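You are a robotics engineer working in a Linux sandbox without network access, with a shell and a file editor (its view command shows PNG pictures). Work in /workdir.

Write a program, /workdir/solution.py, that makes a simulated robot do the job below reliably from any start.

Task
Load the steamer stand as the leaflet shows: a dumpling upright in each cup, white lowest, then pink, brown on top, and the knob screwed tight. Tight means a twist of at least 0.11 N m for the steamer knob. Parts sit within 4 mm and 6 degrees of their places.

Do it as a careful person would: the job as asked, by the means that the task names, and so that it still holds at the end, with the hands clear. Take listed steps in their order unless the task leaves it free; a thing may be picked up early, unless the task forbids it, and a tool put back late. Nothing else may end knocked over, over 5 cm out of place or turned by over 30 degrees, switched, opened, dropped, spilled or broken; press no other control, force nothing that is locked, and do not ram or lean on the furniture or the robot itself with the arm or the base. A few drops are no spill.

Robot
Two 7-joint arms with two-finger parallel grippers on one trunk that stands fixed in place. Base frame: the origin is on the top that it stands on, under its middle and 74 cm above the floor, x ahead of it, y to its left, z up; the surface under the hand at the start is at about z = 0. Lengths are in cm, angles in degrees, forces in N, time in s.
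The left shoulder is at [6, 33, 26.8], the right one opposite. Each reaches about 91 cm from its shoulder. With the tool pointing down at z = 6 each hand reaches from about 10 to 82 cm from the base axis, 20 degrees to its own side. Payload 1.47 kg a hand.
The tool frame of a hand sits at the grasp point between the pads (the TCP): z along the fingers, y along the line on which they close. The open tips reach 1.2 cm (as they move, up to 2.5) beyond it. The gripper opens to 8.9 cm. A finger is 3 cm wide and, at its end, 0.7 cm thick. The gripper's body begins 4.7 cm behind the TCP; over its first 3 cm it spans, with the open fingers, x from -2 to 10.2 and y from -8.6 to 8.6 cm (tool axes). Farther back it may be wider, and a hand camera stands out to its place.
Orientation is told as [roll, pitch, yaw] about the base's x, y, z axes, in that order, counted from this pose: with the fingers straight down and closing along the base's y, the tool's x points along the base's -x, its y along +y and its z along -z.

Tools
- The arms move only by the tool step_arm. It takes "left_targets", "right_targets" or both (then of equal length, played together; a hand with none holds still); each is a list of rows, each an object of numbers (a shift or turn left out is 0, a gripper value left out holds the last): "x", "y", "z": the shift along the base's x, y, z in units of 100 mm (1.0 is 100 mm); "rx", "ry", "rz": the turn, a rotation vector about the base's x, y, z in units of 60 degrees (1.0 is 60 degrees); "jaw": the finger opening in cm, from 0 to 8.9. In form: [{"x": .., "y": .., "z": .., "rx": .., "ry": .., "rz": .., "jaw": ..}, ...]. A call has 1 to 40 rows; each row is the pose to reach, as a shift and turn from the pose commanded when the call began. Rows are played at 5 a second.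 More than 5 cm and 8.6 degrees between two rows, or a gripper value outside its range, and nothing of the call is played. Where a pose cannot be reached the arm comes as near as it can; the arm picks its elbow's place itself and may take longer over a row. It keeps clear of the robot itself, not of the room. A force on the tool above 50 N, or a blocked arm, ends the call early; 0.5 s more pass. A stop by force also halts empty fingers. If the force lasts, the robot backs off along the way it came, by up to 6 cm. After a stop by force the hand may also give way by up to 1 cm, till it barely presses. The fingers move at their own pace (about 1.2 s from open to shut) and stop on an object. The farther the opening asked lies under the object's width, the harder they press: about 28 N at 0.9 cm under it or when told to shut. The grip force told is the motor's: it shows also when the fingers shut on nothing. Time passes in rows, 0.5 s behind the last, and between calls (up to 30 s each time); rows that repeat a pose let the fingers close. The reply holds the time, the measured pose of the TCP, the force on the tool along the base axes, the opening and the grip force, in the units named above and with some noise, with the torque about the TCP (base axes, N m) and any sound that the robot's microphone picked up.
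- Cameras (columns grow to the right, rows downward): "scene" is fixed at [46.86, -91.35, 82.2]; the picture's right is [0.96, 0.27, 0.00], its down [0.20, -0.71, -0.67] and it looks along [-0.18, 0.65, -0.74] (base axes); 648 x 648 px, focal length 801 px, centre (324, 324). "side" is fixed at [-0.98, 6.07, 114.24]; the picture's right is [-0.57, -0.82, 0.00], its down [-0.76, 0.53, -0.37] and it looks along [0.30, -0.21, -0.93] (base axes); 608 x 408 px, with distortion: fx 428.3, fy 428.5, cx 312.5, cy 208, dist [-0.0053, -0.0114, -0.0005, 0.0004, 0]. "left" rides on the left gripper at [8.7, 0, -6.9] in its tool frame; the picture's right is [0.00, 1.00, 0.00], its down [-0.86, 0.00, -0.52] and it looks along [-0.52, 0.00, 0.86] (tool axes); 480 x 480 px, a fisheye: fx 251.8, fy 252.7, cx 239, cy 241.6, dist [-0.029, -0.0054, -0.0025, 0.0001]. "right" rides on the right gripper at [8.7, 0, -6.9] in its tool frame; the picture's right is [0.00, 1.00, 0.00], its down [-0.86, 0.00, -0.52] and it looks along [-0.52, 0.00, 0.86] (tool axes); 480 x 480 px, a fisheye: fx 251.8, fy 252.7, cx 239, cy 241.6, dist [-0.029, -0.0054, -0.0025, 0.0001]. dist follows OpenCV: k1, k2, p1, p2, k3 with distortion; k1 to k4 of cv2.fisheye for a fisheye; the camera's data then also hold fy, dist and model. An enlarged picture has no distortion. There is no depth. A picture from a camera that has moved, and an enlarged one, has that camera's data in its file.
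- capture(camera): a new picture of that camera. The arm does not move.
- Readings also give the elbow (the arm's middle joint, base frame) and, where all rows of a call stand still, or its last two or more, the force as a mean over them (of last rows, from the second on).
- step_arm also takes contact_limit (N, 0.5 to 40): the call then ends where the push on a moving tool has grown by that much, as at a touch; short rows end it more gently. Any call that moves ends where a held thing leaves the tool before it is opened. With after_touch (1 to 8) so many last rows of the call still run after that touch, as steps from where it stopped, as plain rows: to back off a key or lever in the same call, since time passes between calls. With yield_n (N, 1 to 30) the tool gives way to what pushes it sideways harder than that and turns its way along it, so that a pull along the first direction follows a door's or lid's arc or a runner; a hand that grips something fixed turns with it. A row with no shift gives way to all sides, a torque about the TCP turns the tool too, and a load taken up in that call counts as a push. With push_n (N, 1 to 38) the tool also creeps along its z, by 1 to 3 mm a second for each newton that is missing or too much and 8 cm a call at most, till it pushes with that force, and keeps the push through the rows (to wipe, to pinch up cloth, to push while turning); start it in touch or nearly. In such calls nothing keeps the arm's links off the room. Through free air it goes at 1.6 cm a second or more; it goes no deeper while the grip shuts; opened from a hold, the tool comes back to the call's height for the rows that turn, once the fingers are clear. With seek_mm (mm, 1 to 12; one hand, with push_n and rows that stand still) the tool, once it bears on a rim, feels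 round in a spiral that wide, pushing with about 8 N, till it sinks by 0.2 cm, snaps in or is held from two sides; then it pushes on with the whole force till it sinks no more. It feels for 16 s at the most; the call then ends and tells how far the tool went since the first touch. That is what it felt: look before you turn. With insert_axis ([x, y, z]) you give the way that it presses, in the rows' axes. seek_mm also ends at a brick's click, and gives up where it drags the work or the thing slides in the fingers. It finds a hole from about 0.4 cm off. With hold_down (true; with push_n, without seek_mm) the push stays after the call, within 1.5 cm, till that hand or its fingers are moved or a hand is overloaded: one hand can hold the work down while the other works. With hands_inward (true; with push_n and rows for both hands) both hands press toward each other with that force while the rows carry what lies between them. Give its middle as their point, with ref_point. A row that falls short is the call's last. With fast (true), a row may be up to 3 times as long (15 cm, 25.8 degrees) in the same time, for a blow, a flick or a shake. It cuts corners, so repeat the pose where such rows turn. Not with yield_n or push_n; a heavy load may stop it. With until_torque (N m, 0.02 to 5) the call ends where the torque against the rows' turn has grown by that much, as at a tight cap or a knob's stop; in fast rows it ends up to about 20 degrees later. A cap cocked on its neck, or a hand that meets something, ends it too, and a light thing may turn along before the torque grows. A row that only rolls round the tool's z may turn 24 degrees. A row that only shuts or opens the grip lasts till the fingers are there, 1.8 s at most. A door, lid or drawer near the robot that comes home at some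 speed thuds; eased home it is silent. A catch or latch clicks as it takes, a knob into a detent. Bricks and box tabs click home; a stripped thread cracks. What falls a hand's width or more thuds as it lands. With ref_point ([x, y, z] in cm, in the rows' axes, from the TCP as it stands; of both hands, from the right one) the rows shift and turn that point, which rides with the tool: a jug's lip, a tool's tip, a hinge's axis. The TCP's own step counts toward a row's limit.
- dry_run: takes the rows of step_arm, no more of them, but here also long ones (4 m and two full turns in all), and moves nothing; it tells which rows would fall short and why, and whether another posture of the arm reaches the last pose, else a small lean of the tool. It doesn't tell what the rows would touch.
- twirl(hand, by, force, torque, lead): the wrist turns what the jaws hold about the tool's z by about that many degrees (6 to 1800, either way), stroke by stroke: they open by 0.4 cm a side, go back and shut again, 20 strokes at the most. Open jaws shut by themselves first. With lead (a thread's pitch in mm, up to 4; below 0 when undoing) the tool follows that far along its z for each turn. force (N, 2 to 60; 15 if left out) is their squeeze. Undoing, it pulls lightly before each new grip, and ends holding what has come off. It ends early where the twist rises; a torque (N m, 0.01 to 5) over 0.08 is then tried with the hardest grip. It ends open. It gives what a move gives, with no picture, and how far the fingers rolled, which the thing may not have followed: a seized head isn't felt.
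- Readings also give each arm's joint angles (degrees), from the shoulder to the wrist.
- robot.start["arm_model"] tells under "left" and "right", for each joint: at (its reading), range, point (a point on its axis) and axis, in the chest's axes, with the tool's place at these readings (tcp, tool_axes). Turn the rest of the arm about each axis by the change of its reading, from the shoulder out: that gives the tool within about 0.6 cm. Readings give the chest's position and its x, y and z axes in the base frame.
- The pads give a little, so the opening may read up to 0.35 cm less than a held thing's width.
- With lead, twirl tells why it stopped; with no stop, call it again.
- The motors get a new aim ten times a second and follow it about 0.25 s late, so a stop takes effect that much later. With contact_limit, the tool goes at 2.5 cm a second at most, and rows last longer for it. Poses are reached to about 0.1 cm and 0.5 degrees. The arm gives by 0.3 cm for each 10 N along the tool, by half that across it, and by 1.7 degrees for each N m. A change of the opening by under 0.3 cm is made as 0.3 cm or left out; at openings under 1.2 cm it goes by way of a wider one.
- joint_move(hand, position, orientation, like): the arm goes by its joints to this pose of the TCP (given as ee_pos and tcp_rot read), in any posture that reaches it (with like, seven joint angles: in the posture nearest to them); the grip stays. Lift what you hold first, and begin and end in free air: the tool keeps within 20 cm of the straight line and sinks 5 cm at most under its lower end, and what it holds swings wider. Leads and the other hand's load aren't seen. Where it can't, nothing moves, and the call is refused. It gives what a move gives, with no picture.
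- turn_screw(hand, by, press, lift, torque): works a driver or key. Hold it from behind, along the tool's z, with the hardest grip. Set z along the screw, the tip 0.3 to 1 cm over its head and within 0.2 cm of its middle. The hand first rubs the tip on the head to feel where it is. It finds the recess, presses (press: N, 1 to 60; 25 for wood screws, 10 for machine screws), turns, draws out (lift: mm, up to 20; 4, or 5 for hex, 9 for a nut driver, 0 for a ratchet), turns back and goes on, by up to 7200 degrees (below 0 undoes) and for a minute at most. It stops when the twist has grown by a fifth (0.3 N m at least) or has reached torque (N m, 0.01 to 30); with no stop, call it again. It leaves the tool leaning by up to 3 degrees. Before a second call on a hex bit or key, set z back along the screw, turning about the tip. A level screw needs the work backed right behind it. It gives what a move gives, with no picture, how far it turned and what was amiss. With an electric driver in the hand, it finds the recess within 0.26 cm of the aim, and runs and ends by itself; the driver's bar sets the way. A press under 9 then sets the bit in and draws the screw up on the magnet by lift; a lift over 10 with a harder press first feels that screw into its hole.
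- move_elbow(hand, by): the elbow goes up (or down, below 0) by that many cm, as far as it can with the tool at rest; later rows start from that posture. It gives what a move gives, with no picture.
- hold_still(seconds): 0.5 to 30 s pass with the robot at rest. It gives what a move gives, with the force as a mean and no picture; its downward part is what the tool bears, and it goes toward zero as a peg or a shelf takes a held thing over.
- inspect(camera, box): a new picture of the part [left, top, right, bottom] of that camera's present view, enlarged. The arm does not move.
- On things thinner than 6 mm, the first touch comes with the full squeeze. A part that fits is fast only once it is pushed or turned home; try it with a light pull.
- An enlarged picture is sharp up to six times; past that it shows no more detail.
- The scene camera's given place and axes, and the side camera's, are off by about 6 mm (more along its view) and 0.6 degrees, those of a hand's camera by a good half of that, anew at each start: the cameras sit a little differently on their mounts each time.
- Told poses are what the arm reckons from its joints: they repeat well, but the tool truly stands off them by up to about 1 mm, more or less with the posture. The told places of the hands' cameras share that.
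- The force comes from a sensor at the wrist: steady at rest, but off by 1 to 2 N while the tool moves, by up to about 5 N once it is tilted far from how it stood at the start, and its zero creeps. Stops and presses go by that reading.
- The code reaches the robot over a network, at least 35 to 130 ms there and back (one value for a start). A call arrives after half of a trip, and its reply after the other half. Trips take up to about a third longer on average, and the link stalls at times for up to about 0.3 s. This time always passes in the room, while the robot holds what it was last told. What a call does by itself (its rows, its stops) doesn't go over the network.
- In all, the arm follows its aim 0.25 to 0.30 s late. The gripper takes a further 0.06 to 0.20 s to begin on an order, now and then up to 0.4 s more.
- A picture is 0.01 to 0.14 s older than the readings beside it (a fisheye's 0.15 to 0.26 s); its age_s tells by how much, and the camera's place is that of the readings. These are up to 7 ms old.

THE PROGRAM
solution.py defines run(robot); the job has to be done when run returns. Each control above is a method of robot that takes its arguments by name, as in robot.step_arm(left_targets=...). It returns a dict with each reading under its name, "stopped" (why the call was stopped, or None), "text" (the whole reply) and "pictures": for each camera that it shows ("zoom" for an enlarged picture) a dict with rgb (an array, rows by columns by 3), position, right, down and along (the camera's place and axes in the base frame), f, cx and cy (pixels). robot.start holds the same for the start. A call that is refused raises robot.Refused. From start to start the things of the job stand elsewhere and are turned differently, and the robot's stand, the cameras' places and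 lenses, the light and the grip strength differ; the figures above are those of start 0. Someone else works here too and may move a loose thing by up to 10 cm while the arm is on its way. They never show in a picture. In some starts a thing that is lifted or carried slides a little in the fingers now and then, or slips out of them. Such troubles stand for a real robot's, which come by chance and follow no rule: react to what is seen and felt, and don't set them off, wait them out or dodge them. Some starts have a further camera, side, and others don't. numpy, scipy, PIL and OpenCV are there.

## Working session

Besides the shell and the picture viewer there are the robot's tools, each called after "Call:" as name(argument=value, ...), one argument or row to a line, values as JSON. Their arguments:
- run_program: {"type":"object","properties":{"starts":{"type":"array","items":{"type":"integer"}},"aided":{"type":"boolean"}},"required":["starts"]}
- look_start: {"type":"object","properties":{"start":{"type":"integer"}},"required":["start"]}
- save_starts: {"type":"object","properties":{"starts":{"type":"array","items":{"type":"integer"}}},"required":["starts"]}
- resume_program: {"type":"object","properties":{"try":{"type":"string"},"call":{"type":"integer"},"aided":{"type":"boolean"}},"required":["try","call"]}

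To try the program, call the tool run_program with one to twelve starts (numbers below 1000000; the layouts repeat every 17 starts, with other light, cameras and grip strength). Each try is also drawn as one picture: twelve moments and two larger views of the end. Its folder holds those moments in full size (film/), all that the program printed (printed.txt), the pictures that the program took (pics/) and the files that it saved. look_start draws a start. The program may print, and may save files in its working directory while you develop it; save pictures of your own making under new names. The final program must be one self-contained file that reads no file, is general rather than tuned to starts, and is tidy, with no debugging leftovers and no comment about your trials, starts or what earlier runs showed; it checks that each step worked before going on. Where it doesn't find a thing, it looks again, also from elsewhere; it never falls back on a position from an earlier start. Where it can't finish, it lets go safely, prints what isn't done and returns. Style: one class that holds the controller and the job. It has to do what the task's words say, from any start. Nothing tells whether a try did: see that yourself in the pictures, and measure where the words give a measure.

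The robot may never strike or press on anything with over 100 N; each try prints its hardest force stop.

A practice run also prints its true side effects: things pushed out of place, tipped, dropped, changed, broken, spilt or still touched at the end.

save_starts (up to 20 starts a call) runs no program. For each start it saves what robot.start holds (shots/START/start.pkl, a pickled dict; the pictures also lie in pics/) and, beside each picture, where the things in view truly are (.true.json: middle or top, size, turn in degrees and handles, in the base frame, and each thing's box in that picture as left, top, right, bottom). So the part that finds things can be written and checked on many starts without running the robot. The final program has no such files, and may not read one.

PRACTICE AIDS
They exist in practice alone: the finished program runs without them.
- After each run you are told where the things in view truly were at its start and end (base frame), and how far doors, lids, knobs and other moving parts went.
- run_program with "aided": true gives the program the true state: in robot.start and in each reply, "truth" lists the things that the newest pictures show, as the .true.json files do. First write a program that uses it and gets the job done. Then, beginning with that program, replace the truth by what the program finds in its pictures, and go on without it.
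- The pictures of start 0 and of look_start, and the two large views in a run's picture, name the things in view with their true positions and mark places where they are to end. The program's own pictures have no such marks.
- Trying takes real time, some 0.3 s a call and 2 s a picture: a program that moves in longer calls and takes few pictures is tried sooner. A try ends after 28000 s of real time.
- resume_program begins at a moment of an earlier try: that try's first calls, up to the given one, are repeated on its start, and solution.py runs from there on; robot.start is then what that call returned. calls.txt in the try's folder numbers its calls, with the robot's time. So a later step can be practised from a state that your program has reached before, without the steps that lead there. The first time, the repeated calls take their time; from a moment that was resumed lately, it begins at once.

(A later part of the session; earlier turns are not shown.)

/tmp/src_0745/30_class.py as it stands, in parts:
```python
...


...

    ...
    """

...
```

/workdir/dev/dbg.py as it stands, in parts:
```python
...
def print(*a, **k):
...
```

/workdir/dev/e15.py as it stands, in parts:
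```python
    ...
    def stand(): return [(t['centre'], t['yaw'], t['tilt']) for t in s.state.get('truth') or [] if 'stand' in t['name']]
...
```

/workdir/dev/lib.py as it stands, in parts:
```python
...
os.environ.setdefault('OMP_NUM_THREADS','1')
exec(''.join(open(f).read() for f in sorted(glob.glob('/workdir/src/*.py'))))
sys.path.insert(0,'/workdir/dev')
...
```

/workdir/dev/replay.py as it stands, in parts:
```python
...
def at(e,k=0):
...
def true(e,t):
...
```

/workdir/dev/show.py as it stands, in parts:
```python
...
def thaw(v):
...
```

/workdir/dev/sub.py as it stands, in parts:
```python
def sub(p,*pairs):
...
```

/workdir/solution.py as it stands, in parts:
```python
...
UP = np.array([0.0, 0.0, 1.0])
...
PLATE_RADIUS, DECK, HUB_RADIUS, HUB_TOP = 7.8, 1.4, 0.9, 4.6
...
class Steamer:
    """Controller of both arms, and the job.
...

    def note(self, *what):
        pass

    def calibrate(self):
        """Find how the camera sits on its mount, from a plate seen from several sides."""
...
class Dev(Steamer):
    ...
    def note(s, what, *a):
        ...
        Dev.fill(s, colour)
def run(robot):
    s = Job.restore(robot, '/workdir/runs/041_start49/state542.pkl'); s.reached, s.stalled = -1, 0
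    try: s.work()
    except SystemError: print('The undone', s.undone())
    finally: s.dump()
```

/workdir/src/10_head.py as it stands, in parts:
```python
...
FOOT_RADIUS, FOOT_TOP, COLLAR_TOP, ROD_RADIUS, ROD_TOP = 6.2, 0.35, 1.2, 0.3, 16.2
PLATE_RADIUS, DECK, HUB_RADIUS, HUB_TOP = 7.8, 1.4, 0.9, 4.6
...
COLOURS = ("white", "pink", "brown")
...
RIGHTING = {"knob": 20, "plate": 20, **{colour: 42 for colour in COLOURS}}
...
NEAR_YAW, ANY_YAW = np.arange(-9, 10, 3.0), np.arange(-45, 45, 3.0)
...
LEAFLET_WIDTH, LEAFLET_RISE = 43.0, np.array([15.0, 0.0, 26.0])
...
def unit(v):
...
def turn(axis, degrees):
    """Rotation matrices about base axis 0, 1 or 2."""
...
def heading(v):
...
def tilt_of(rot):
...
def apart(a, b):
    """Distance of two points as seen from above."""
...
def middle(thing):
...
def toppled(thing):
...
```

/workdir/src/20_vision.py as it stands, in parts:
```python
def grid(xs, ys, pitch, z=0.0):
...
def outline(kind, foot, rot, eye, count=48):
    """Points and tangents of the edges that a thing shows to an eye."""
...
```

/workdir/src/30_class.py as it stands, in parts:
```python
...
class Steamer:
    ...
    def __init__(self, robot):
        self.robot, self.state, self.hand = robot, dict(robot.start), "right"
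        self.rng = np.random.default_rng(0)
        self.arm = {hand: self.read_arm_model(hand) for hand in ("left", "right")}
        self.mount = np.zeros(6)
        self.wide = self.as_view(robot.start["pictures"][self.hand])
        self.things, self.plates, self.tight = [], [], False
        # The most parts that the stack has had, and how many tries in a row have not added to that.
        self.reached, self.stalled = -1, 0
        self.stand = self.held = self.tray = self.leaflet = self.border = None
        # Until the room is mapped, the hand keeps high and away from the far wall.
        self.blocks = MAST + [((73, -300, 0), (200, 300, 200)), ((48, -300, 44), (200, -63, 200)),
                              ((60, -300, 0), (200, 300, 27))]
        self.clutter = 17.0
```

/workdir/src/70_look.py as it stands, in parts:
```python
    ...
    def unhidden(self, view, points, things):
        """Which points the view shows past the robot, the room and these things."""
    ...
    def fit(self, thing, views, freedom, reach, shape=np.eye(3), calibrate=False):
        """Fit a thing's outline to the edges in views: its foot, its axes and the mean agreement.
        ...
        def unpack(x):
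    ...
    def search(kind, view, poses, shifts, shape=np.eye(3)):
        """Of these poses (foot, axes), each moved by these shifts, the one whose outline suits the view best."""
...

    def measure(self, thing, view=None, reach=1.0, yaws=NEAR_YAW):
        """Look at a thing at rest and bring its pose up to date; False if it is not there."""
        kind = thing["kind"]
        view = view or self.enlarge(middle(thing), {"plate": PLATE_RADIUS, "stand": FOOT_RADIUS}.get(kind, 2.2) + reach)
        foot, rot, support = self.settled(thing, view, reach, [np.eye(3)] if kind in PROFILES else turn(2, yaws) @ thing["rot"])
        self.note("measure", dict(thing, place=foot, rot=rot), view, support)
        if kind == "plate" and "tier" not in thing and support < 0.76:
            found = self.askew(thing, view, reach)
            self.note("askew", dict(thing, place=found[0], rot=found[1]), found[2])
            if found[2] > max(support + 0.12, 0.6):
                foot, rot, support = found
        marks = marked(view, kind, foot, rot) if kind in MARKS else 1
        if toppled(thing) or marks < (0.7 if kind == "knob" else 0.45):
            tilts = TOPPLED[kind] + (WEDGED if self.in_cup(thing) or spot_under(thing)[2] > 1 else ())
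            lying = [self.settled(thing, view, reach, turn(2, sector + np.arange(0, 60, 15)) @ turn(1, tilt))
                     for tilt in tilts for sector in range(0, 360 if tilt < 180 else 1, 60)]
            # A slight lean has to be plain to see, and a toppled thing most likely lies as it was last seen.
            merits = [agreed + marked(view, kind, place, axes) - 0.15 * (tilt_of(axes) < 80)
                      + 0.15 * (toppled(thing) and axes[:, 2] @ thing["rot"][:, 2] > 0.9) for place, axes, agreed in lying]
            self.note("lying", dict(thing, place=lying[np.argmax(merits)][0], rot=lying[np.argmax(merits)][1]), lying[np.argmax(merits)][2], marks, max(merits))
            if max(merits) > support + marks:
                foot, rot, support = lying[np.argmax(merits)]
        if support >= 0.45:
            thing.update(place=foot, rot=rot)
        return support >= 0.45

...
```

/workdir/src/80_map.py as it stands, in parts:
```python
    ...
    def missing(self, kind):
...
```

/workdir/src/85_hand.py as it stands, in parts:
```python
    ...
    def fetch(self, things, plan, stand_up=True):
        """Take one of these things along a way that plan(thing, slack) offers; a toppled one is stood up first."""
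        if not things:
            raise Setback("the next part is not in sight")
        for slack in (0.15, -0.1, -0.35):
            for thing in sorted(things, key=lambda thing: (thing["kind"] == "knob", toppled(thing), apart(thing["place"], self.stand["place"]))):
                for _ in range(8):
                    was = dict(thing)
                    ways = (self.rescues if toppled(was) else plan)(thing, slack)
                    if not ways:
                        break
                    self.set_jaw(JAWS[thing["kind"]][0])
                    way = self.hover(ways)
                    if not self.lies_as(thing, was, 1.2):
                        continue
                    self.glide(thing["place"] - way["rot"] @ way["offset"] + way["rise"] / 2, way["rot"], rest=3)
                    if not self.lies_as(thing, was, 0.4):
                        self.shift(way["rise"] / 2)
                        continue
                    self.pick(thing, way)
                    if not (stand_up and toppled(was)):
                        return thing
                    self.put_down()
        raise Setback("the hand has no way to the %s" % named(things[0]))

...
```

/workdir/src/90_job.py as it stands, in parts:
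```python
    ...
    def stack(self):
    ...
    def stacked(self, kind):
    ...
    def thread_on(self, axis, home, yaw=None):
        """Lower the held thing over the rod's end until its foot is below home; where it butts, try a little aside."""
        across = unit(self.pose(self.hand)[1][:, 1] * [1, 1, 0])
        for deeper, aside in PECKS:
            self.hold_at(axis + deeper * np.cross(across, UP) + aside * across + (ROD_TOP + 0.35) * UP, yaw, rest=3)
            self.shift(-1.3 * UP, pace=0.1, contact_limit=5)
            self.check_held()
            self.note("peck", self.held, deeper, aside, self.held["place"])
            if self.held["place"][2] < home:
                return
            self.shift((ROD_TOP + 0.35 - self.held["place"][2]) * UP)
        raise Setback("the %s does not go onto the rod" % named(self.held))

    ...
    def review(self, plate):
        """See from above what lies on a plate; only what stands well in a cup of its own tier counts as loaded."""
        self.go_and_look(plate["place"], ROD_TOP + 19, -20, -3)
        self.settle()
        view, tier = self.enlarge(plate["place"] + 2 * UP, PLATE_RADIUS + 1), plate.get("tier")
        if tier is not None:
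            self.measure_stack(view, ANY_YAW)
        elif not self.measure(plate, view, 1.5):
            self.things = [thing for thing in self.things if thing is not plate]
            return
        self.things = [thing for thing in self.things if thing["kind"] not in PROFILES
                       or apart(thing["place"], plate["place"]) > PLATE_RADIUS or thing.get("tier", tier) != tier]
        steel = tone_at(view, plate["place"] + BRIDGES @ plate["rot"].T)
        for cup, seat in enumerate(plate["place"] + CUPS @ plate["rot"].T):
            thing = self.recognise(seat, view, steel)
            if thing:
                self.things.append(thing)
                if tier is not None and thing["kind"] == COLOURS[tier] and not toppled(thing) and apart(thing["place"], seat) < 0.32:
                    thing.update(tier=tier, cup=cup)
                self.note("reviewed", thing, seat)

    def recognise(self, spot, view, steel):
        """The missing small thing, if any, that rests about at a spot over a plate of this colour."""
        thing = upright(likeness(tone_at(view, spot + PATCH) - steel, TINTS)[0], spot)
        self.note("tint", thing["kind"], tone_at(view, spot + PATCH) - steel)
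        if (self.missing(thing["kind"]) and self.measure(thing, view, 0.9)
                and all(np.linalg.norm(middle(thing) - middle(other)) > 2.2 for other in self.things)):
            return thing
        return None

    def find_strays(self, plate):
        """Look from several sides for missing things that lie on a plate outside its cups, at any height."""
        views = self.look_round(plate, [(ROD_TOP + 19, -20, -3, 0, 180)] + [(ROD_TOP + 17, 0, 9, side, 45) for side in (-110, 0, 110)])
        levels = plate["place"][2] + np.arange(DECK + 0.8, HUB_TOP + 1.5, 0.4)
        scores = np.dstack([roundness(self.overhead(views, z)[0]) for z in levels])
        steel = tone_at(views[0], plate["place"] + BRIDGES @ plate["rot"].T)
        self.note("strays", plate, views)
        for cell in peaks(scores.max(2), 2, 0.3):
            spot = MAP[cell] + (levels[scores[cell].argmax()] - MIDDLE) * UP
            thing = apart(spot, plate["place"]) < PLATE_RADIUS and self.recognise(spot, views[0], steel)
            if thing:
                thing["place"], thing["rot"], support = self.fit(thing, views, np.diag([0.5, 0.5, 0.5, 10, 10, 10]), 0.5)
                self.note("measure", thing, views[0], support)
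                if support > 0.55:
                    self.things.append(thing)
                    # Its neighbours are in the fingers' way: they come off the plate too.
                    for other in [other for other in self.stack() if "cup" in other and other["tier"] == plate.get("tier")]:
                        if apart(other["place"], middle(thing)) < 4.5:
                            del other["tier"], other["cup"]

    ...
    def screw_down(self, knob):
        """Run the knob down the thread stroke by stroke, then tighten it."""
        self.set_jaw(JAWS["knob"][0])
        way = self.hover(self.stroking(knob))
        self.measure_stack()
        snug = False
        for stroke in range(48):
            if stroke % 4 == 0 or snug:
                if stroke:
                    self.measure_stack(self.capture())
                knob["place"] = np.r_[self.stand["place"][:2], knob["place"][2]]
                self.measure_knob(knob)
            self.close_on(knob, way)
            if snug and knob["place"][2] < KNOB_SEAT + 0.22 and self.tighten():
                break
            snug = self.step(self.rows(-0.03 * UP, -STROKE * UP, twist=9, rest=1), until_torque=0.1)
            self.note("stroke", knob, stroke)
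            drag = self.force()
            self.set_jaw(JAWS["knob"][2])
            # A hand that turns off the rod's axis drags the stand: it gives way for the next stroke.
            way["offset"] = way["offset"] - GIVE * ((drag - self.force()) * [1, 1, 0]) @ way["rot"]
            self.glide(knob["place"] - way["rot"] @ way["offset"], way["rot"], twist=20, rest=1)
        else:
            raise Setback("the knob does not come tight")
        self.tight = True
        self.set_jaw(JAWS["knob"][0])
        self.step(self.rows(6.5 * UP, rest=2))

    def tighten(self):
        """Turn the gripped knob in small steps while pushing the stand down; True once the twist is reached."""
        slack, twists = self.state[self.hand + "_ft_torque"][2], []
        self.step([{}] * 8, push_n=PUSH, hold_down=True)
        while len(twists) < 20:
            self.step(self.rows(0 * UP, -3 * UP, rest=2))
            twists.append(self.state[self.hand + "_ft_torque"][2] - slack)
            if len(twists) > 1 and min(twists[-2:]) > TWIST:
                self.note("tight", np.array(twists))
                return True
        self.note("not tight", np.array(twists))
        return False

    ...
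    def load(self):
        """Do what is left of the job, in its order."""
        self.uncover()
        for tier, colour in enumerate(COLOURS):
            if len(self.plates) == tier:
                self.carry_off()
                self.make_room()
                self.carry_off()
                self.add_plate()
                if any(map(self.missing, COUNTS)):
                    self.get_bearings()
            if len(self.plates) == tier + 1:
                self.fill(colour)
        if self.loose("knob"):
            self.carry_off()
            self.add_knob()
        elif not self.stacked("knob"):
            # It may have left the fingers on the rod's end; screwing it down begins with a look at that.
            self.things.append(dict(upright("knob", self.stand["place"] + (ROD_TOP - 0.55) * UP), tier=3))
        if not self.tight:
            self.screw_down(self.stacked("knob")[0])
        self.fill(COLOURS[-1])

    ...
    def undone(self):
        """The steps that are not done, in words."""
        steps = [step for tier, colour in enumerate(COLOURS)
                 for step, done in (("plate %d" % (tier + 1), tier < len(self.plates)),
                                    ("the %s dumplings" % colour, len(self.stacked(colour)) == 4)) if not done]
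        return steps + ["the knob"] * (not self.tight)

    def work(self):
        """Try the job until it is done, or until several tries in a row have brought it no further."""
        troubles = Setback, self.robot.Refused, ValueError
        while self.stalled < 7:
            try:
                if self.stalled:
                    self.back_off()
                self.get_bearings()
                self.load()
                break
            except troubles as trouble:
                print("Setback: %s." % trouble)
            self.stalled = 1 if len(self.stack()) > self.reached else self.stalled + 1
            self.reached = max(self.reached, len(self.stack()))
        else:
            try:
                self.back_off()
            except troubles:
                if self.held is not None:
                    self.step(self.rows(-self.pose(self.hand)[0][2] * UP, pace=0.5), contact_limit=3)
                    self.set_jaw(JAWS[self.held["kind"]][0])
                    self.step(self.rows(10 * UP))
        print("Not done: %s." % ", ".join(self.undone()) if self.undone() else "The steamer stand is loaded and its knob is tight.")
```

```bash
cd /workdir; python - <<'E'
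exec(open('dev/sub.py').read())
sub('src/70_look.py','def measure(self, thing, view=None, reach=1.0, yaws=NEAR_YAW):','def measure(self, thing, view=None, reach=1.0, yaws=NEAR_YAW, least=0.45):',
'''        if support >= 0.45:
            thing.update(place=foot, rot=rot)
        return support >= 0.45''','''        if support >= least:
            thing.update(place=foot, rot=rot)
        return support >= least''')
sub('src/90_job.py','thing = self.recognise(seat, view, steel)','thing = self.recognise(seat, view, steel, 0.68)','def recognise(self, spot, view, steel):','def recognise(self, spot, view, steel, least):',
'''        if (self.missing(thing["kind"]) and self.measure(thing, view, 0.9)
                and all(np.linalg.norm(middle(thing) - middle(other)) > 2.2 for other in self.things)):
            return thing
        return None
''','''        # White is nearly the colour of the steel, so it takes the clearer outline.
        if (self.missing(thing["kind"]) and self.measure(thing, view, 0.9, least=least if thing["kind"] == "white" else 0.45)
                and all(np.linalg.norm(middle(thing) - middle(other)) > 2.2 for other in self.things)):
            return thing
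        return None
''','self.recognise(spot, views[0], steel)','self.recognise(spot, views[0], steel, 0.45)','np.arange(DECK + 0.8, HUB_TOP + 1.5, 0.4)','np.arange(DECK + 0.4, HUB_TOP + 1.5, 0.4)','if support > 0.55:','if support > 0.5:')
E
cat > dev/t25.py <<'E'
exec(open('/workdir/dev/replay.py').read())
for r in ('042_start50','044_start50','045_start50','046_start49'):
    L=load(r)
    for k,e in [(k,e) for k,e in enumerate(L) if e['what']=='strays'][:4]:
        s,t=at(e); V=[thaw(v) for v in e['views']]; s.look_round=lambda *a:V; n=len(s.things); s.find_strays(t)
        print(r,k,[round(x[3],2) for x in s.notes if x[0]=='measure' and x[1] is not None and x[1]['kind']!='plate' and 0<tilt_of(x[1]['rot'])],[(x['kind'],round(tilt_of(x['rot'])),(x['place']+1.6*x['rot'][:,2]).round(1),true(e,x) and (true(e,x)['centre'],true(e,x)['tilt'])) for x in s.things[n:]])
E
python dev/t25.py; cat src/40_kin.py; sed -n 135,200p src/50_plan.py
```

```text
042_start50 6 [np.float64(0.89)] [('knob', 1, array([ 29.9, -37.1,  13.4]), None)]
042_start50 22 [np.float64(0.91)] [('knob', 1, array([ 29.8, -37.2,  13.4]), None)]
042_start50 65 [np.float64(0.94)] [('knob', 1, array([ 30.8, -37.3,  13.4]), None)]
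042_start50 76 [np.float64(0.94)] [('knob', 0, array([ 30.5, -37.5,  13.4]), None)]
044_start50 6 [np.float64(0.89)] [('knob', 0, array([ 29.9, -37.1,  13.4]), None)]
044_start50 102 [np.float64(0.83)] [('brown', 61, array([ 27. , -39.3,  13.8]), ([27.0, -39.3, 13.7], 64))]
045_start50 180 [np.float64(0.88)] [('knob', 2, array([ 23.8, -35.8,  13.4]), None)]
045_start50 201 [np.float64(0.92)] [('knob', 1, array([ 23.5, -35.8,  13.4]), None)]
046_start49 16 [np.float64(0.28), np.float64(0.48)] []
046_start49 24 [] []
046_start49 26 [] []
    # ------------------------------------------------------------------ kinematics

    def read_arm_model(self, hand):
        """Joint places and axes with all joints at zero, and the links' balls."""
        model = self.robot.start["arm_model"][hand]
        chest = np.array(self.robot.start["chest position"])
        points = np.array(model["point"] + [model["tcp"]]) + chest
        axes, tool = unit(model["axis"]), np.array(model["tool_axes"]).T
        for j in range(6, -1, -1):
            back = Rotation.from_rotvec(-axes[j] * model["at"][j], degrees=True).as_matrix()
            points[j + 1:] = (points[j + 1:] - points[j]) @ back.T + points[j]
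            axes[j + 1:] = axes[j + 1:] @ back.T
            tool = back @ tool
        about = np.abs(axes).argmax(1)
        origins = np.vstack([points[0], points[:7]])
        rows = [(link, balls(*row) + [*(points[0] - origins[link]), 0]) for link, *row in LINKS]
        limits = np.array(model["range"], float)
        limits[5, 0] = 0
        return dict(points=points, about=about, sign=np.sign(axes[range(7), about]), tool=np.round(tool),
                    limits=limits, balls=np.vstack([b for _, b in rows]),
                    link=np.concatenate([[link] * len(b) for link, b in rows]))

    def frames(self, hand, q):
        """Axes and origins of the base, the seven links and the tool for postures q."""
        arm, q = self.arm[hand], np.atleast_2d(q)
        axes, origin = np.empty((len(q), 9, 3, 3)), np.empty((len(q), 9, 3))
        axes[:, 0], origin[:, :2] = np.eye(3), arm["points"][0]
        for j in range(7):
            axes[:, j + 1] = axes[:, j] @ turn(arm["about"][j], arm["sign"][j] * q[:, j])
            origin[:, j + 2] = origin[:, j + 1] + axes[:, j + 1] @ (arm["points"][j + 1] - arm["points"][j])
        axes[:, 8] = axes[:, 7] @ arm["tool"]
        return axes, origin

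    def tool_at(self, hand, q):
        axes, origin = self.frames(hand, q)
        return origin[:, 8], axes[:, 8]

    def jacobian(self, hand, axes, origin):
        arm = self.arm[hand]
        spin = np.stack([axes[:, j, :, arm["about"][j]] * arm["sign"][j] for j in range(7)], 1)
        shift = np.cross(spin, origin[:, 8:] - origin[:, 1:8]) / 30
        return np.concatenate([shift, spin], 2).transpose(0, 2, 1)

    def postures(self, hand, places, rots, step=8.0):
        """Closed-form postures for tool poses, sampled over the last joint: (pose index, joints)."""
        arm = self.arm[hand]
        pts, last = arm["points"], np.arange(-168, 168.1, step)
        upper, fore = pts[3] - pts[0], pts[4] - pts[3]
        places, rots = np.reshape(places, (-1, 3)), np.reshape(rots, (-1, 3, 3))
        index, q7 = np.repeat(np.arange(len(places)), len(last)), np.tile(last, len(places))
        r6 = rots[index] @ arm["tool"].T @ turn(2, -q7)
        wrist = places[index] - pts[0] - r6 @ (pts[7] - pts[4])
        bend = ((wrist ** 2).sum(1) - upper @ upper - fore @ fore) / (2 * np.sqrt((upper @ upper) * (fore @ fore)))
        q4 = np.degrees(np.arccos(np.clip(bend, -1, 1)) + np.arctan2(upper[0], upper[2]) - np.arctan2(fore[0], fore[2]))
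        elbow = turn(1, q4)
        w, w3, f3 = unit(wrist), unit(upper + elbow @ fore), elbow[:, :, 2]
        along, n3 = (w3 * f3).sum(1), unit(np.cross(w3, f3))
        # The forearm lies on a cone about the line to the wrist, square to the sixth axis.
        lean = (r6[:, :, 1] * w).sum(1)
        u = unit(r6[:, :, 1] - w * lean[:, None])
        cos = -along * lean / np.sqrt(np.maximum((1 - along ** 2) * (1 - lean ** 2), 1e-12))
        sin = np.sqrt(np.maximum(1 - cos ** 2, 0))
        valid, found = (abs(bend) < 1) & (abs(cos) < 1), []
        for side in (-1, 1):
            n = np.cross(w, u * cos[:, None] + side * np.cross(w, u) * sin[:, None])
            r3 = np.stack([w, n, np.cross(w, n)], 2) @ np.stack([w3, n3, np.cross(w3, n3)], 1)
            rest = (r3 @ elbow).transpose(0, 2, 1) @ r6
            q1, q3, q5, q6 = np.degrees(np.arctan2(
                [r3[:, 1, 2], r3[:, 2, 1], -rest[:, 0, 1], -rest[:, 2, 0]],
                [r3[:, 0, 2], -r3[:, 2, 0], rest[:, 1, 1], rest[:, 2, 2]]))
            q2 = np.degrees(np.arccos(np.clip(r3[:, 2, 2], -1, 1)))
            found += [np.c_[q1, q2, q3, q4, q5, q6, q7], np.c_[wrap(q1 + 180), -q2, wrap(q3 + 180), q4, q5, q6, q7]]
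        q = np.vstack(found) * arm["sign"]
        keep = np.tile(valid, 4) & (self.joint_room(hand, q) > 0)
        return np.tile(index, 4)[keep], q[keep]

    def joint_room(self, hand, q):
        """Degrees left before a joint comes near its stop."""
        limits = self.arm[hand]["limits"]
        return np.minimum(q - limits[:, 0], limits[:, 1] - q).min(-1) - 5

    def follow(self, hand, q, shift, steps):
        """Postures that the arm passes through when the tool is shifted along a line."""
        q = np.array(np.atleast_2d(q), float)
        start, rot = self.tool_at(hand, q)
        trail, off = [q], np.zeros(len(q))
        for k in range(1, steps + 1):
            for _ in range(3):
                axes, origin = self.frames(hand, q)
                miss = np.c_[(start + np.asarray(shift) * k / steps - origin[:, 8]) / 30,
                             np.cross(axes[:, 8], rot, axis=1).sum(2) / 2]
                jac = self.jacobian(hand, axes, origin)
                gain = np.linalg.solve(jac @ jac.transpose(0, 2, 1) + 1e-4 * np.eye(6), miss[..., None])
                q = q + np.degrees(jac.transpose(0, 2, 1) @ gain)[..., 0]
            off = np.maximum(off, np.linalg.norm(miss, axis=1) * 30)
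            trail.append(q)
        return np.stack(trail, 1), off < 0.1

    def awkwardness(self, hand, q):
        """Cost of postures: a low elbow, joints near their stops, nearness to a singularity."""
        axes, origin = self.frames(hand, q)
        jac = self.jacobian(hand, axes, origin)
        agility = np.sqrt(np.maximum(np.linalg.eigvalsh(jac @ jac.transpose(0, 2, 1))[:, 0], 0))
        return (np.maximum(45 - origin[:, 4, 2], 0) / 12 + np.maximum(15 - self.joint_room(hand, q), 0) / 15
                + np.maximum(0.22 - agility, 0) * 15 + (abs(q[:, 2]) + abs(q[:, 4])) / 200)


        place, rot = self.tool_at(hand, q)
        gap = 99.0
        if self.held is not None and hand == self.hand:
            load = body_balls(self.held["kind"], *self.held["in_hand"])
            tool = np.vstack([tool, load[:26]])
            gap = lean - tilt_of(rot @ self.held["in_hand"][1])
        p = tool[:, :3] @ rot.transpose(0, 2, 1) + place[:, None]
        near = np.minimum(self.gap_to_all(p), p[..., 2] - self.clutter)
        return np.minimum(np.minimum((near - tool[:, 3]).min(1) - 2.0, self.arm_gap(hand, q, tool) - 1.0), gap)

    def route(self, hand, start, goal, barred, lean):
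        """A chain of postures from start to goal whose joint-wise legs are clear, or None.

        A tree of legs grows from each end until the two meet. Close to an end, the way may be as
        tight as it is there.
        """
        ends = np.array([start, goal])
        slack, (spots, rots) = np.minimum(self.travel_gap(hand, ends) - 0.1, 0), self.tool_at(hand, ends)
        if self.held is not None:
            lean += tilt_of(rots @ self.held["in_hand"][1]).max()

        def advance(a, b):
            """The part of the leg from a to b that is clear, from 0 to 1."""
            if any(abs(np.array([a, b]) - legs).max() < 3 for leg in barred for legs in (leg, leg[::-1])):
                return 0.0
            q = np.linspace(a, b, int(abs(b - a).max() / 2.0) + 3)
            for k in range(0, len(q), 24):
                away = np.linalg.norm(self.tool_at(hand, q[k:k + 24])[0][:, None] - spots, axis=2)
                tight = self.travel_gap(hand, q[k:k + 24], lean) < (slack * np.clip(1.5 - away / 8, 0, 1)).min(1)
                if tight.any():
                    return max(k + tight.argmax() - 2, 0) / (len(q) - 1)
            return 1.0

        def nearest(tree, q):
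            return min(tree, key=lambda chain: np.linalg.norm((chain[-1] - q) * [2, 2, 1.5, 1.5, 1, 1, 0.5]))

        trees, limits = [[[start]], [[goal]]], self.arm[hand]["limits"]
        for attempt in range(300):
            side = attempt % 2
            chain = trees[side][-1]
            if attempt:
                if attempt <= 8:
                    aim = self.follow(hand, chain[-1], 5 * UP, 2)[0][0, -1]
                else:
                    aim = self.rng.normal(ends[side] + self.rng.random() * (ends[1 - side] - ends[side]), self.rng.uniform(15, 60))
                    chain = nearest(trees[side], aim)
                aim = np.clip(aim, limits[:, 0] + 6, limits[:, 1] - 6)
                part = advance(chain[-1], aim)
                if part == 0:
                    continue
                chain = chain + [chain[-1] + part * (aim - chain[-1])]
                trees[side].append(chain)
            other = nearest(trees[1 - side], chain[-1]) if attempt > 8 else trees[1 - side][-1]
            if advance(chain[-1], other[-1]) == 1:
                rest = (chain + other[::-1])[::1 - 2 * side]
                short = [rest.pop(0)]
                while rest:
                    k = next((k for k in range(len(rest) - 1, 0, -1) if advance(short[-1], rest[k]) == 1), 0)
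                    short, rest = short + [rest[k]], rest[k + 1:]
                return short
        return None
```

```bash
cd /workdir; sed -i 's/if support > 0.5:/if support > 0.58:/' src/90_job.py; cat > dev/final.py <<'E'
import glob,re,ast
t=''.join(open(f).read() for f in sorted(glob.glob('/workdir/src/*.py')))
t=t.replace('    def note(self, *what):\n        pass\n\n','')
t=''.join(l for l in t.splitlines(True) if not l.strip().startswith('self.note('))
t=re.sub(r'\n{3,}(    \S)',r'\n\n\1',t); t=re.sub(r'\n{4,}','\n\n\n',t); t=re.sub(r'([^\n])\n(    # -----)',r'\1\n\n\2',t)
t=t.rstrip()+'\n\n\ndef run(robot):\n    Steamer(robot).work()\n'
ast.parse(t); assert 'note(' not in t
open('/workdir/solution.py','w').write(t); print(t.count('\n'),'lines')
E
python dev/final.py; python -m pyflakes solution.py; awk 'length>120' solution.py | wc -l; for f in src/*.py; do awk -v f=$(basename $f) 'length>120 && !/self.note\(/{print f":"FNR":"$0}' $f; done
```

```text
1865 lines
43
10_head.py:42:         "knob": [(tilt, 1.0, 0, 2.45, tilt / 20) for tilt in (0, 12, 24, 33)], **{colour: DUMPLING_GRIPS for colour in COLOURS}}
10_head.py:160:    return bool(thing["kind"] == "plate" and "tier" not in thing and (thing["place"][2] > 0.2 or tilt_of(thing["rot"]) > 0.1))
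20_vision.py:21:BRIDGES = np.vstack([ring(r, np.add.outer([45, 135, 225, 315], np.arange(-8, 9, 2)).ravel(), DECK) for r in (4, 5.7, 7.2)])
20_vision.py:57:    points = np.stack([np.interp(np.linspace(0, length[-1], count + 1), length, column) for column in points.T], 1) @ rot.T
20_vision.py:65:                           for r, n in ((6.9, 26), (5.2, 20), (3.5, 13), (1.8, 7))] + [balls((0, 0, 2.3), (0, 0, 3.9), 0.95, 0.95, 3)])
20_vision.py:141:    scale = np.linalg.norm(np.diff(project(view, foot + MIDDLE * rot[:, 2] + np.outer([0, 1], view["axes"][0])), axis=0))
50_plan.py:32:        face = np.maximum((z * LEAFLET_RISE[0] - x * LEAFLET_RISE[2]) / np.linalg.norm(LEAFLET_RISE), z - LEAFLET_RISE[2])
50_plan.py:64:        return bool(thing["kind"] in PROFILES and self.gap_to_things(spot_under(thing)[None] + 0.3 * UP, [thing])[0] < -0.5)
50_plan.py:87:        near = np.minimum(np.minimum(self.gap_to_room(p[:, limbs]), self.gap_to_things(p[:, limbs])), p[:, limbs, 2] - 4)
50_plan.py:127:        cost += 2 * crowding(snug[index[best]] - slack, 1.4) + 99 * ~tracks + abs(np.diff(trail, axis=1)).max((1, 2)) / 40
50_plan.py:134:        tool = np.vstack([tool[tool[:, 3] > 0.75], [[0, s * (self.opening(hand) / 2 + 0.3), 1.2, 1.7] for s in (-1, 1)]])
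50_plan.py:179:                    aim = self.rng.normal(ends[side] + self.rng.random() * (ends[1 - side] - ends[side]), self.rng.uniform(15, 60))
70_look.py:95:            return mount, foot, rot, [(view, *outline(thing["kind"], foot, rot @ shape, view["place"])) for view in seen]
70_look.py:98:            off = np.concatenate([((project(view, points) - pixels) * normals).sum(1) for (view, points, _), (pixels, normals, _)
70_look.py:130:        axis, freedom = thing["rot"][:, 2], list(np.diag([0.5, 0.5, 0.02, 0, 0, 10])[[0, 1, 2, 5][:4 if kind == "plate" else 2]])
70_look.py:140:        foot, _ = self.search("rim", view, [(np.r_[plate["place"][:2], lift], np.eye(3)) for lift in np.arange(0, 5, 0.5)], shifts)
70_look.py:152:        foot, rot, support = self.settled(thing, view, reach, [np.eye(3)] if kind in PROFILES else turn(2, yaws) @ thing["rot"])
70_look.py:166:                      + 0.15 * (toppled(thing) and axes[:, 2] @ thing["rot"][:, 2] > 0.9) for place, axes, agreed in lying]
70_look.py:192:            thing["place"], thing["rot"] = self.search(kind, view, [(foot + pinch - swing @ pinch, swing @ rot) for swing in swings],
70_look.py:205:        rod["place"] = self.search("rod", view, [(rod["place"], rod["rot"])], grid((-0.24, 0.25), (-0.24, 0.25), 0.03))[0]
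70_look.py:218:        views = self.look_round(plate, [(26, -20, -3, 0, 180), (23, 0, 9, -110, 30), (23, 0, 9, 0, 30), (23, 0, 9, 110, 30),
70_look.py:221:        plate["place"], plate["rot"], support = self.fit(plate, views, np.diag([1, 1, 0.01, 0, 0, 10])[[0, 1, 2, 5]], 1.1,
80_map.py:43:        self.blocks = MAST + [((wall, -300, 0), (200, 300, 200)), ((x - 0.3, -300, 0), (200, y + 0.4, COUNTER_TOP + 0.2)),
80_map.py:53:            weight = self.unhidden(view, coarse, stack) * np.clip(unit(view["place"] - coarse)[..., 2] - 0.55, 0, 1) ** 2
80_map.py:73:            return [cell for cell in peaks(match(field, *circle), 4, 0.48) if min(apart(MAP[cell], base) for base in bases) > 10]
80_map.py:103:                if self.missing("plate") and all(apart(MAP[cell], thing["place"]) > (8 if "tier" in thing else 4) for thing in self.things):
80_map.py:130:        self.blocks = self.blocks + [((8, self.border, 0), (80, 200, 9)), ((self.leaflet[0][0], self.border + 3, 0), (80, 200, 27))]
85_hand.py:27:            there = self.stations(thing["place"], offset, thing["rot"] @ rots, self.rise_at(thing), JAWS[kind][0], kind, [thing], slack)
85_hand.py:83:            for thing in sorted(things, key=lambda thing: (thing["kind"] == "knob", toppled(thing), apart(thing["place"], self.stand["place"]))):
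85_hand.py:158:        cost = (crowding(self.elbow_room(spots) - radius - 0.5, 6) + np.linalg.norm(spots - self.pose(self.hand)[0], axis=1) / 40
85_hand.py:165:        """Ways to set the held thing on the table: upright, or so that it stands up, or else lying handier than it did."""
85_hand.py:175:                ways = self.stations(spot + (height + 0.15) * UP, offset + MIDDLE * rot[:, 2], rots, 7 * UP, JAWS[kind][0], kind)
85_hand.py:196:        rot = thing["rot"] if tilt_of(thing["rot"]) > RIGHTING[thing["kind"]] + 5 else turn(2, heading(thing["rot"][:, 0]))
90_job.py:120:        onto = self.stations(self.stand["place"] + seat * UP, offset, turn(2, facing) @ rots, rise * UP, JAWS["plate"][2], "plate")
90_job.py:169:            self.hold_at(plate["place"], heading(plate["rot"][:, 0]) + np.clip(skew, -25, 25), twist=3, rest=1, contact_limit=8)
90_job.py:179:            ways = self.stations(seat + drop * UP, offset, rots, (ROD_TOP + 0.5 - seat[2]) * UP, JAWS[colour][2], colour, skip, slack)
90_job.py:232:                if tier is not None and thing["kind"] == COLOURS[tier] and not toppled(thing) and apart(thing["place"], seat) < 0.32:
90_job.py:241:        if (self.missing(thing["kind"]) and self.measure(thing, view, 0.9, least=least if thing["kind"] == "white" else 0.45)
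90_job.py:248:        views = self.look_round(plate, [(ROD_TOP + 19, -20, -3, 0, 180)] + [(ROD_TOP + 17, 0, 9, side, 45) for side in (-110, 0, 110)])
90_job.py:257:                thing["place"], thing["rot"], support = self.fit(thing, views, np.diag([0.5, 0.5, 0.5, 10, 10, 10]), 0.5)
90_job.py:262:                    for other in [other for other in self.stack() if "cup" in other and other["tier"] == plate.get("tier")]:
90_job.py:301:            cost = way["cost"] + (crowding(gap, 2.5) + self.awkwardness(hand, q) + 99 * (self.joint_room(hand, q) < 0)).max()
90_job.py:453:        print("Not done: %s." % ", ".join(self.undone()) if self.undone() else "The steamer stand is loaded and its knob is tight.")
python3.13: No module named pyflakes
```

```bash
cd /workdir; cp solution.py /tmp/before.py; python - <<'E'
B={'10_head.py':{42:'**{colour',160:'and (thing["place"]'},
'20_vision.py':{21:'for r in',57:'for column',65:'+ [balls',141:'axis=0'},
'50_plan.py':{32:'z - LEAFLET_RISE[2])',64:'and self.gap',87:'p[:, limbs, 2]',134:'[[0, s *',179:'self.rng.uniform'},
'70_look.py':{95:'for view in',98:'for (view',140:'for lift',152:'[np.eye(3)] if',166:'for place, axes',192:'[(foot + pinch',205:'grid((',218:'(23, 0, 9, 110',221:'np.diag'},
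'80_map.py':{43:'((x - 0.3',73:'if min(',103:'for thing in',130:'((self.leaflet'},
'85_hand.py':{27:'JAWS[kind][0]',158:'+ np.linalg',175:'JAWS[kind][0]'},
'90_job.py':{120:'JAWS["plate"]',169:'twist=3',179:'JAWS[colour]',301:'+ 99 *'}}
import io,tokenize
for f,d in B.items():
    p='src/'+f; L=open(p).read().split('\n')
    for n,key in sorted(d.items(),reverse=True):
        l=L[n-1]; c=l.index(key); st=[]
        for i,x in enumerate(L[:n]):
            x=x[:c] if i==n-1 else x
            if x.strip().startswith(('#','"""')): continue
            for j,ch in enumerate(x):
                if ch in '([{': st.append(j)
                elif ch in ')]}': st.pop()
        L[n-1:n]=[l[:c].rstrip(),' '*(st[-1]+1)+l[c:]]
    open(p,'w').write('\n'.join(L))
exec(open('dev/sub.py').read())
sub('src/50_plan.py','''+ 99 * ~tracks + abs(np.diff(trail, axis=1)).max((1, 2)) / 40''','''+ 99 * ~tracks
        cost += abs(np.diff(trail, axis=1)).max((1, 2)) / 40''')
sub('src/70_look.py','''        axis, freedom = thing["rot"][:, 2], list(np.diag([0.5, 0.5, 0.02, 0, 0, 10])[[0, 1, 2, 5][:4 if kind == "plate" else 2]])''','''        axis = thing["rot"][:, 2]
        freedom = list(np.diag([0.5, 0.5, 0.02, 0, 0, 10])[[0, 1, 2, 5] if kind == "plate" else [0, 1]])''')
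sub('src/80_map.py','''            weight = self.unhidden(view, coarse, stack) * np.clip(unit(view["place"] - coarse)[..., 2] - 0.55, 0, 1) ** 2''','''            steepness = np.clip(unit(view["place"] - coarse)[..., 2] - 0.55, 0, 1)
            weight = self.unhidden(view, coarse, stack) * steepness ** 2''')
sub('src/85_hand.py','''        for slack in (0.15, -0.1, -0.35):
            for thing in sorted(things, key=lambda thing: (thing["kind"] == "knob", toppled(thing), apart(thing["place"], self.stand["place"]))):''','''        things = sorted(things, key=lambda thing: (thing["kind"] == "knob", toppled(thing),
                                                   apart(thing["place"], self.stand["place"])))
        for slack in (0.15, -0.1, -0.35):
            for thing in things:''','''"""Ways to set the held thing on the table: upright, or so that it stands up, or else lying handier than it did."""''','''"""Ways to set the held thing on the table: upright, or so that it stands up, or else lying handier."""''',
'''        rot = thing["rot"] if tilt_of(thing["rot"]) > RIGHTING[thing["kind"]] + 5 else turn(2, heading(thing["rot"][:, 0]))''','''        stands_up = tilt_of(thing["rot"]) <= RIGHTING[thing["kind"]] + 5
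        rot = turn(2, heading(thing["rot"][:, 0])) if stands_up else thing["rot"]''')
sub('src/90_job.py','''                if tier is not None and thing["kind"] == COLOURS[tier] and not toppled(thing) and apart(thing["place"], seat) < 0.32:''','''                stands_well = tilt_of(thing["rot"]) < 5 and apart(thing["place"], seat) < 0.32
                if stands_well and tier is not None and thing["kind"] == COLOURS[tier]:''',
'''        if (self.missing(thing["kind"]) and self.measure(thing, view, 0.9, least=least if thing["kind"] == "white" else 0.45)''','''        least = least if thing["kind"] == "white" else 0.45
        if (self.missing(thing["kind"]) and self.measure(thing, view, 0.9, least=least)''',
'''[(ROD_TOP + 19, -20, -3, 0, 180)] + [(ROD_TOP''','''[(ROD_TOP + 19, -20, -3, 0, 180)]
                                + [(ROD_TOP''',
'''                thing["place"], thing["rot"], support = self.fit(thing, views, np.diag([0.5, 0.5, 0.5, 10, 10, 10]), 0.5)''','''                thing["place"], thing["rot"], support = self.fit(thing, views, np.diag([0.5] * 3 + [10] * 3), 0.5)''',
'''                    for other in [other for other in self.stack() if "cup" in other and other["tier"] == plate.get("tier")]:
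                        if apart(other["place"], middle(thing)) < 4.5:''','''                    for other in self.stacked(COLOURS[plate["tier"]]) if "tier" in plate else []:
                        if apart(other["place"], middle(thing)) < 4.5:''',
'''        print("Not done: %s." % ", ".join(self.undone()) if self.undone() else "The steamer stand is loaded and its knob is tight.")''','''        left = ", ".join(self.undone())
        print("Not done: %s." % left if left else "The steamer stand is loaded and its knob is tight.")''')
E
python dev/final.py; awk 'length>120{print FNR": "$0}' solution.py; diff /tmp/before.py solution.py | grep '^>' | head -90
```

```text
1906 lines
1064:                                                        [(foot + pinch - swing @ pinch, swing @ rot) for swing in swings],
>          "knob": [(tilt, 1.0, 0, 2.45, tilt / 20) for tilt in (0, 12, 24, 33)],
>          **{colour: DUMPLING_GRIPS for colour in COLOURS}}
>     return bool(thing["kind"] == "plate" and "tier" not in thing
>                 and (thing["place"][2] > 0.2 or tilt_of(thing["rot"]) > 0.1))
> BRIDGES = np.vstack([ring(r, np.add.outer([45, 135, 225, 315], np.arange(-8, 9, 2)).ravel(), DECK)
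>                      for r in (4, 5.7, 7.2)])
>     points = np.stack([np.interp(np.linspace(0, length[-1], count + 1), length, column)
>                        for column in points.T], 1) @ rot.T
>                            for r, n in ((6.9, 26), (5.2, 20), (3.5, 13), (1.8, 7))]
>                           + [balls((0, 0, 2.3), (0, 0, 3.9), 0.95, 0.95, 3)])
>     scale = np.linalg.norm(np.diff(project(view, foot + MIDDLE * rot[:, 2] + np.outer([0, 1], view["axes"][0])),
>                                    axis=0))
>         face = np.maximum((z * LEAFLET_RISE[0] - x * LEAFLET_RISE[2]) / np.linalg.norm(LEAFLET_RISE),
>                           z - LEAFLET_RISE[2])
>         return bool(thing["kind"] in PROFILES
>                     and self.gap_to_things(spot_under(thing)[None] + 0.3 * UP, [thing])[0] < -0.5)
>         near = np.minimum(np.minimum(self.gap_to_room(p[:, limbs]), self.gap_to_things(p[:, limbs])),
>                           p[:, limbs, 2] - 4)
>         cost += 2 * crowding(snug[index[best]] - slack, 1.4) + 99 * ~tracks
>         cost += abs(np.diff(trail, axis=1)).max((1, 2)) / 40
>         tool = np.vstack([tool[tool[:, 3] > 0.75],
>                           [[0, s * (self.opening(hand) / 2 + 0.3), 1.2, 1.7] for s in (-1, 1)]])
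>                     aim = self.rng.normal(ends[side] + self.rng.random() * (ends[1 - side] - ends[side]),
>                                           self.rng.uniform(15, 60))
>             return mount, foot, rot, [(view, *outline(thing["kind"], foot, rot @ shape, view["place"]))
>                                       for view in seen]
>             off = np.concatenate([((project(view, points) - pixels) * normals).sum(1)
>                                   for (view, points, _), (pixels, normals, _)
>         axis = thing["rot"][:, 2]
>         freedom = list(np.diag([0.5, 0.5, 0.02, 0, 0, 10])[[0, 1, 2, 5] if kind == "plate" else [0, 1]])
>         foot, _ = self.search("rim", view, [(np.r_[plate["place"][:2], lift], np.eye(3))
>                                             for lift in np.arange(0, 5, 0.5)], shifts)
>         foot, rot, support = self.settled(thing, view, reach,
>                                           [np.eye(3)] if kind in PROFILES else turn(2, yaws) @ thing["rot"])
>                       + 0.15 * (toppled(thing) and axes[:, 2] @ thing["rot"][:, 2] > 0.9)
>                       for place, axes, agreed in lying]
>             thing["place"], thing["rot"] = self.search(kind, view,
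>                                                        [(foot + pinch - swing @ pinch, swing @ rot) for swing in swings],
>         rod["place"] = self.search("rod", view, [(rod["place"], rod["rot"])],
>                                    grid((-0.24, 0.25), (-0.24, 0.25), 0.03))[0]
>         views = self.look_round(plate, [(26, -20, -3, 0, 180), (23, 0, 9, -110, 30), (23, 0, 9, 0, 30),
>                                         (23, 0, 9, 110, 30),
>         plate["place"], plate["rot"], support = self.fit(plate, views,
>                                                          np.diag([1, 1, 0.01, 0, 0, 10])[[0, 1, 2, 5]], 1.1,
>         self.blocks = MAST + [((wall, -300, 0), (200, 300, 200)),
>                               ((x - 0.3, -300, 0), (200, y + 0.4, COUNTER_TOP + 0.2)),
>             steepness = np.clip(unit(view["place"] - coarse)[..., 2] - 0.55, 0, 1)
>             weight = self.unhidden(view, coarse, stack) * steepness ** 2
>             return [cell for cell in peaks(match(field, *circle), 4, 0.48)
>                     if min(apart(MAP[cell], base) for base in bases) > 10]
>                 if self.missing("plate") and all(apart(MAP[cell], thing["place"]) > (8 if "tier" in thing else 4)
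>                                                  for thing in self.things):
>         self.blocks = self.blocks + [((8, self.border, 0), (80, 200, 9)),
>                                      ((self.leaflet[0][0], self.border + 3, 0), (80, 200, 27))]
>             there = self.stations(thing["place"], offset, thing["rot"] @ rots, self.rise_at(thing),
>                                   JAWS[kind][0], kind, [thing], slack)
>         things = sorted(things, key=lambda thing: (thing["kind"] == "knob", toppled(thing),
>                                                    apart(thing["place"], self.stand["place"])))
>             for thing in things:
>         cost = (crowding(self.elbow_room(spots) - radius - 0.5, 6)
>                 + np.linalg.norm(spots - self.pose(self.hand)[0], axis=1) / 40
>         """Ways to set the held thing on the table: upright, or so that it stands up, or else lying handier."""
>                 ways = self.stations(spot + (height + 0.15) * UP, offset + MIDDLE * rot[:, 2], rots, 7 * UP,
>                                      JAWS[kind][0], kind)
>         stands_up = tilt_of(thing["rot"]) <= RIGHTING[thing["kind"]] + 5
>         rot = turn(2, heading(thing["rot"][:, 0])) if stands_up else thing["rot"]
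>         onto = self.stations(self.stand["place"] + seat * UP, offset, turn(2, facing) @ rots, rise * UP,
>                              JAWS["plate"][2], "plate")
>             self.hold_at(plate["place"], heading(plate["rot"][:, 0]) + np.clip(skew, -25, 25),
>                          twist=3, rest=1, contact_limit=8)
>             ways = self.stations(seat + drop * UP, offset, rots, (ROD_TOP + 0.5 - seat[2]) * UP,
>                                  JAWS[colour][2], colour, skip, slack)
>                 stands_well = tilt_of(thing["rot"]) < 5 and apart(thing["place"], seat) < 0.32
>                 if stands_well and tier is not None and thing["kind"] == COLOURS[tier]:
>         least = least if thing["kind"] == "white" else 0.45
>         if (self.missing(thing["kind"]) and self.measure(thing, view, 0.9, least=least)
>         views = self.look_round(plate, [(ROD_TOP + 19, -20, -3, 0, 180)]
>                                 + [(ROD_TOP + 17, 0, 9, side, 45) for side in (-110, 0, 110)])
>                 thing["place"], thing["rot"], support = self.fit(thing, views, np.diag([0.5] * 3 + [10] * 3), 0.5)
>                     for other in self.stacked(COLOURS[plate["tier"]]) if "tier" in plate else []:
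>             cost = way["cost"] + (crowding(gap, 2.5) + self.awkwardness(hand, q)
>                                   + 99 * (self.joint_room(hand, q) < 0)).max()
>         left = ", ".join(self.undone())
>         print("Not done: %s." % left if left else "The steamer stand is loaded and its knob is tight.")
```

```bash
cd /workdir; python - <<'E'
exec(open('dev/sub.py').read())
sub('src/70_look.py','''            thing["place"], thing["rot"] = self.search(kind, view,
                                                       [(foot + pinch - swing @ pinch, swing @ rot) for swing in swings],
                                                       np.outer(np.arange(-1.8, 0.5, 0.1), UP), shape)''','''            poses = [(foot + pinch - swing @ pinch, swing @ rot) for swing in swings]
            sags = np.outer(np.arange(-1.8, 0.5, 0.1), UP)
            thing["place"], thing["rot"] = self.search(kind, view, poses, sags, shape)''',
'''                                        (23, 0, 9, 110, 30),
                                        (16, 35, 16, 0, 180)])''','''                                        (23, 0, 9, 110, 30), (16, 35, 16, 0, 180)])''',
'''        plate["place"], plate["rot"], support = self.fit(plate, views,
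                                                         np.diag([1, 1, 0.01, 0, 0, 10])[[0, 1, 2, 5]], 1.1,
                                                         calibrate=True)''','''        freedom = np.diag([1, 1, 0.01, 0, 0, 10])[[0, 1, 2, 5]]
        plate["place"], plate["rot"], support = self.fit(plate, views, freedom, 1.1, calibrate=True)''',
'''(pixels, normals, _)
                                  in zip(unpack(x)[3], edges)]) * 3 / reach
''','''(pixels, normals, _) in zip(unpack(x)[3], edges)])
            off *= 3 / reach
''')
sub('src/90_job.py','''            thing = apart(spot, plate["place"]) < PLATE_RADIUS and''','''            thing = 1 < apart(spot, plate["place"]) < PLATE_RADIUS and''',
'''        self.tight = True
''','','''                self.note("tight", np.array(twists))
''','''                self.note("tight", np.array(twists))
                self.twist = twists[-1]
''','        if not self.tight:\n','        if not self.twist:\n','(not self.tight)','(not self.twist)',
'''        left = ", ".join(self.undone())
        print("Not done: %s." % left if left else "The steamer stand is loaded and its knob is tight.")''','''        if self.undone():
            print("Not done: %s." % ", ".join(self.undone()))
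        else:
            print("The steamer stand is loaded, and its knob is tightened to %.2f N m." % self.twist)''')
sub('src/30_class.py','self.things, self.plates, self.tight = [], [], False','self.things, self.plates, self.twist = [], [], 0.0')
E
grep -n "\.tight\b" src/*; python dev/final.py; awk 'length>120{print FNR": "$0}' solution.py; cp -r src /tmp/src_0940
```

```text
1906 lines
```

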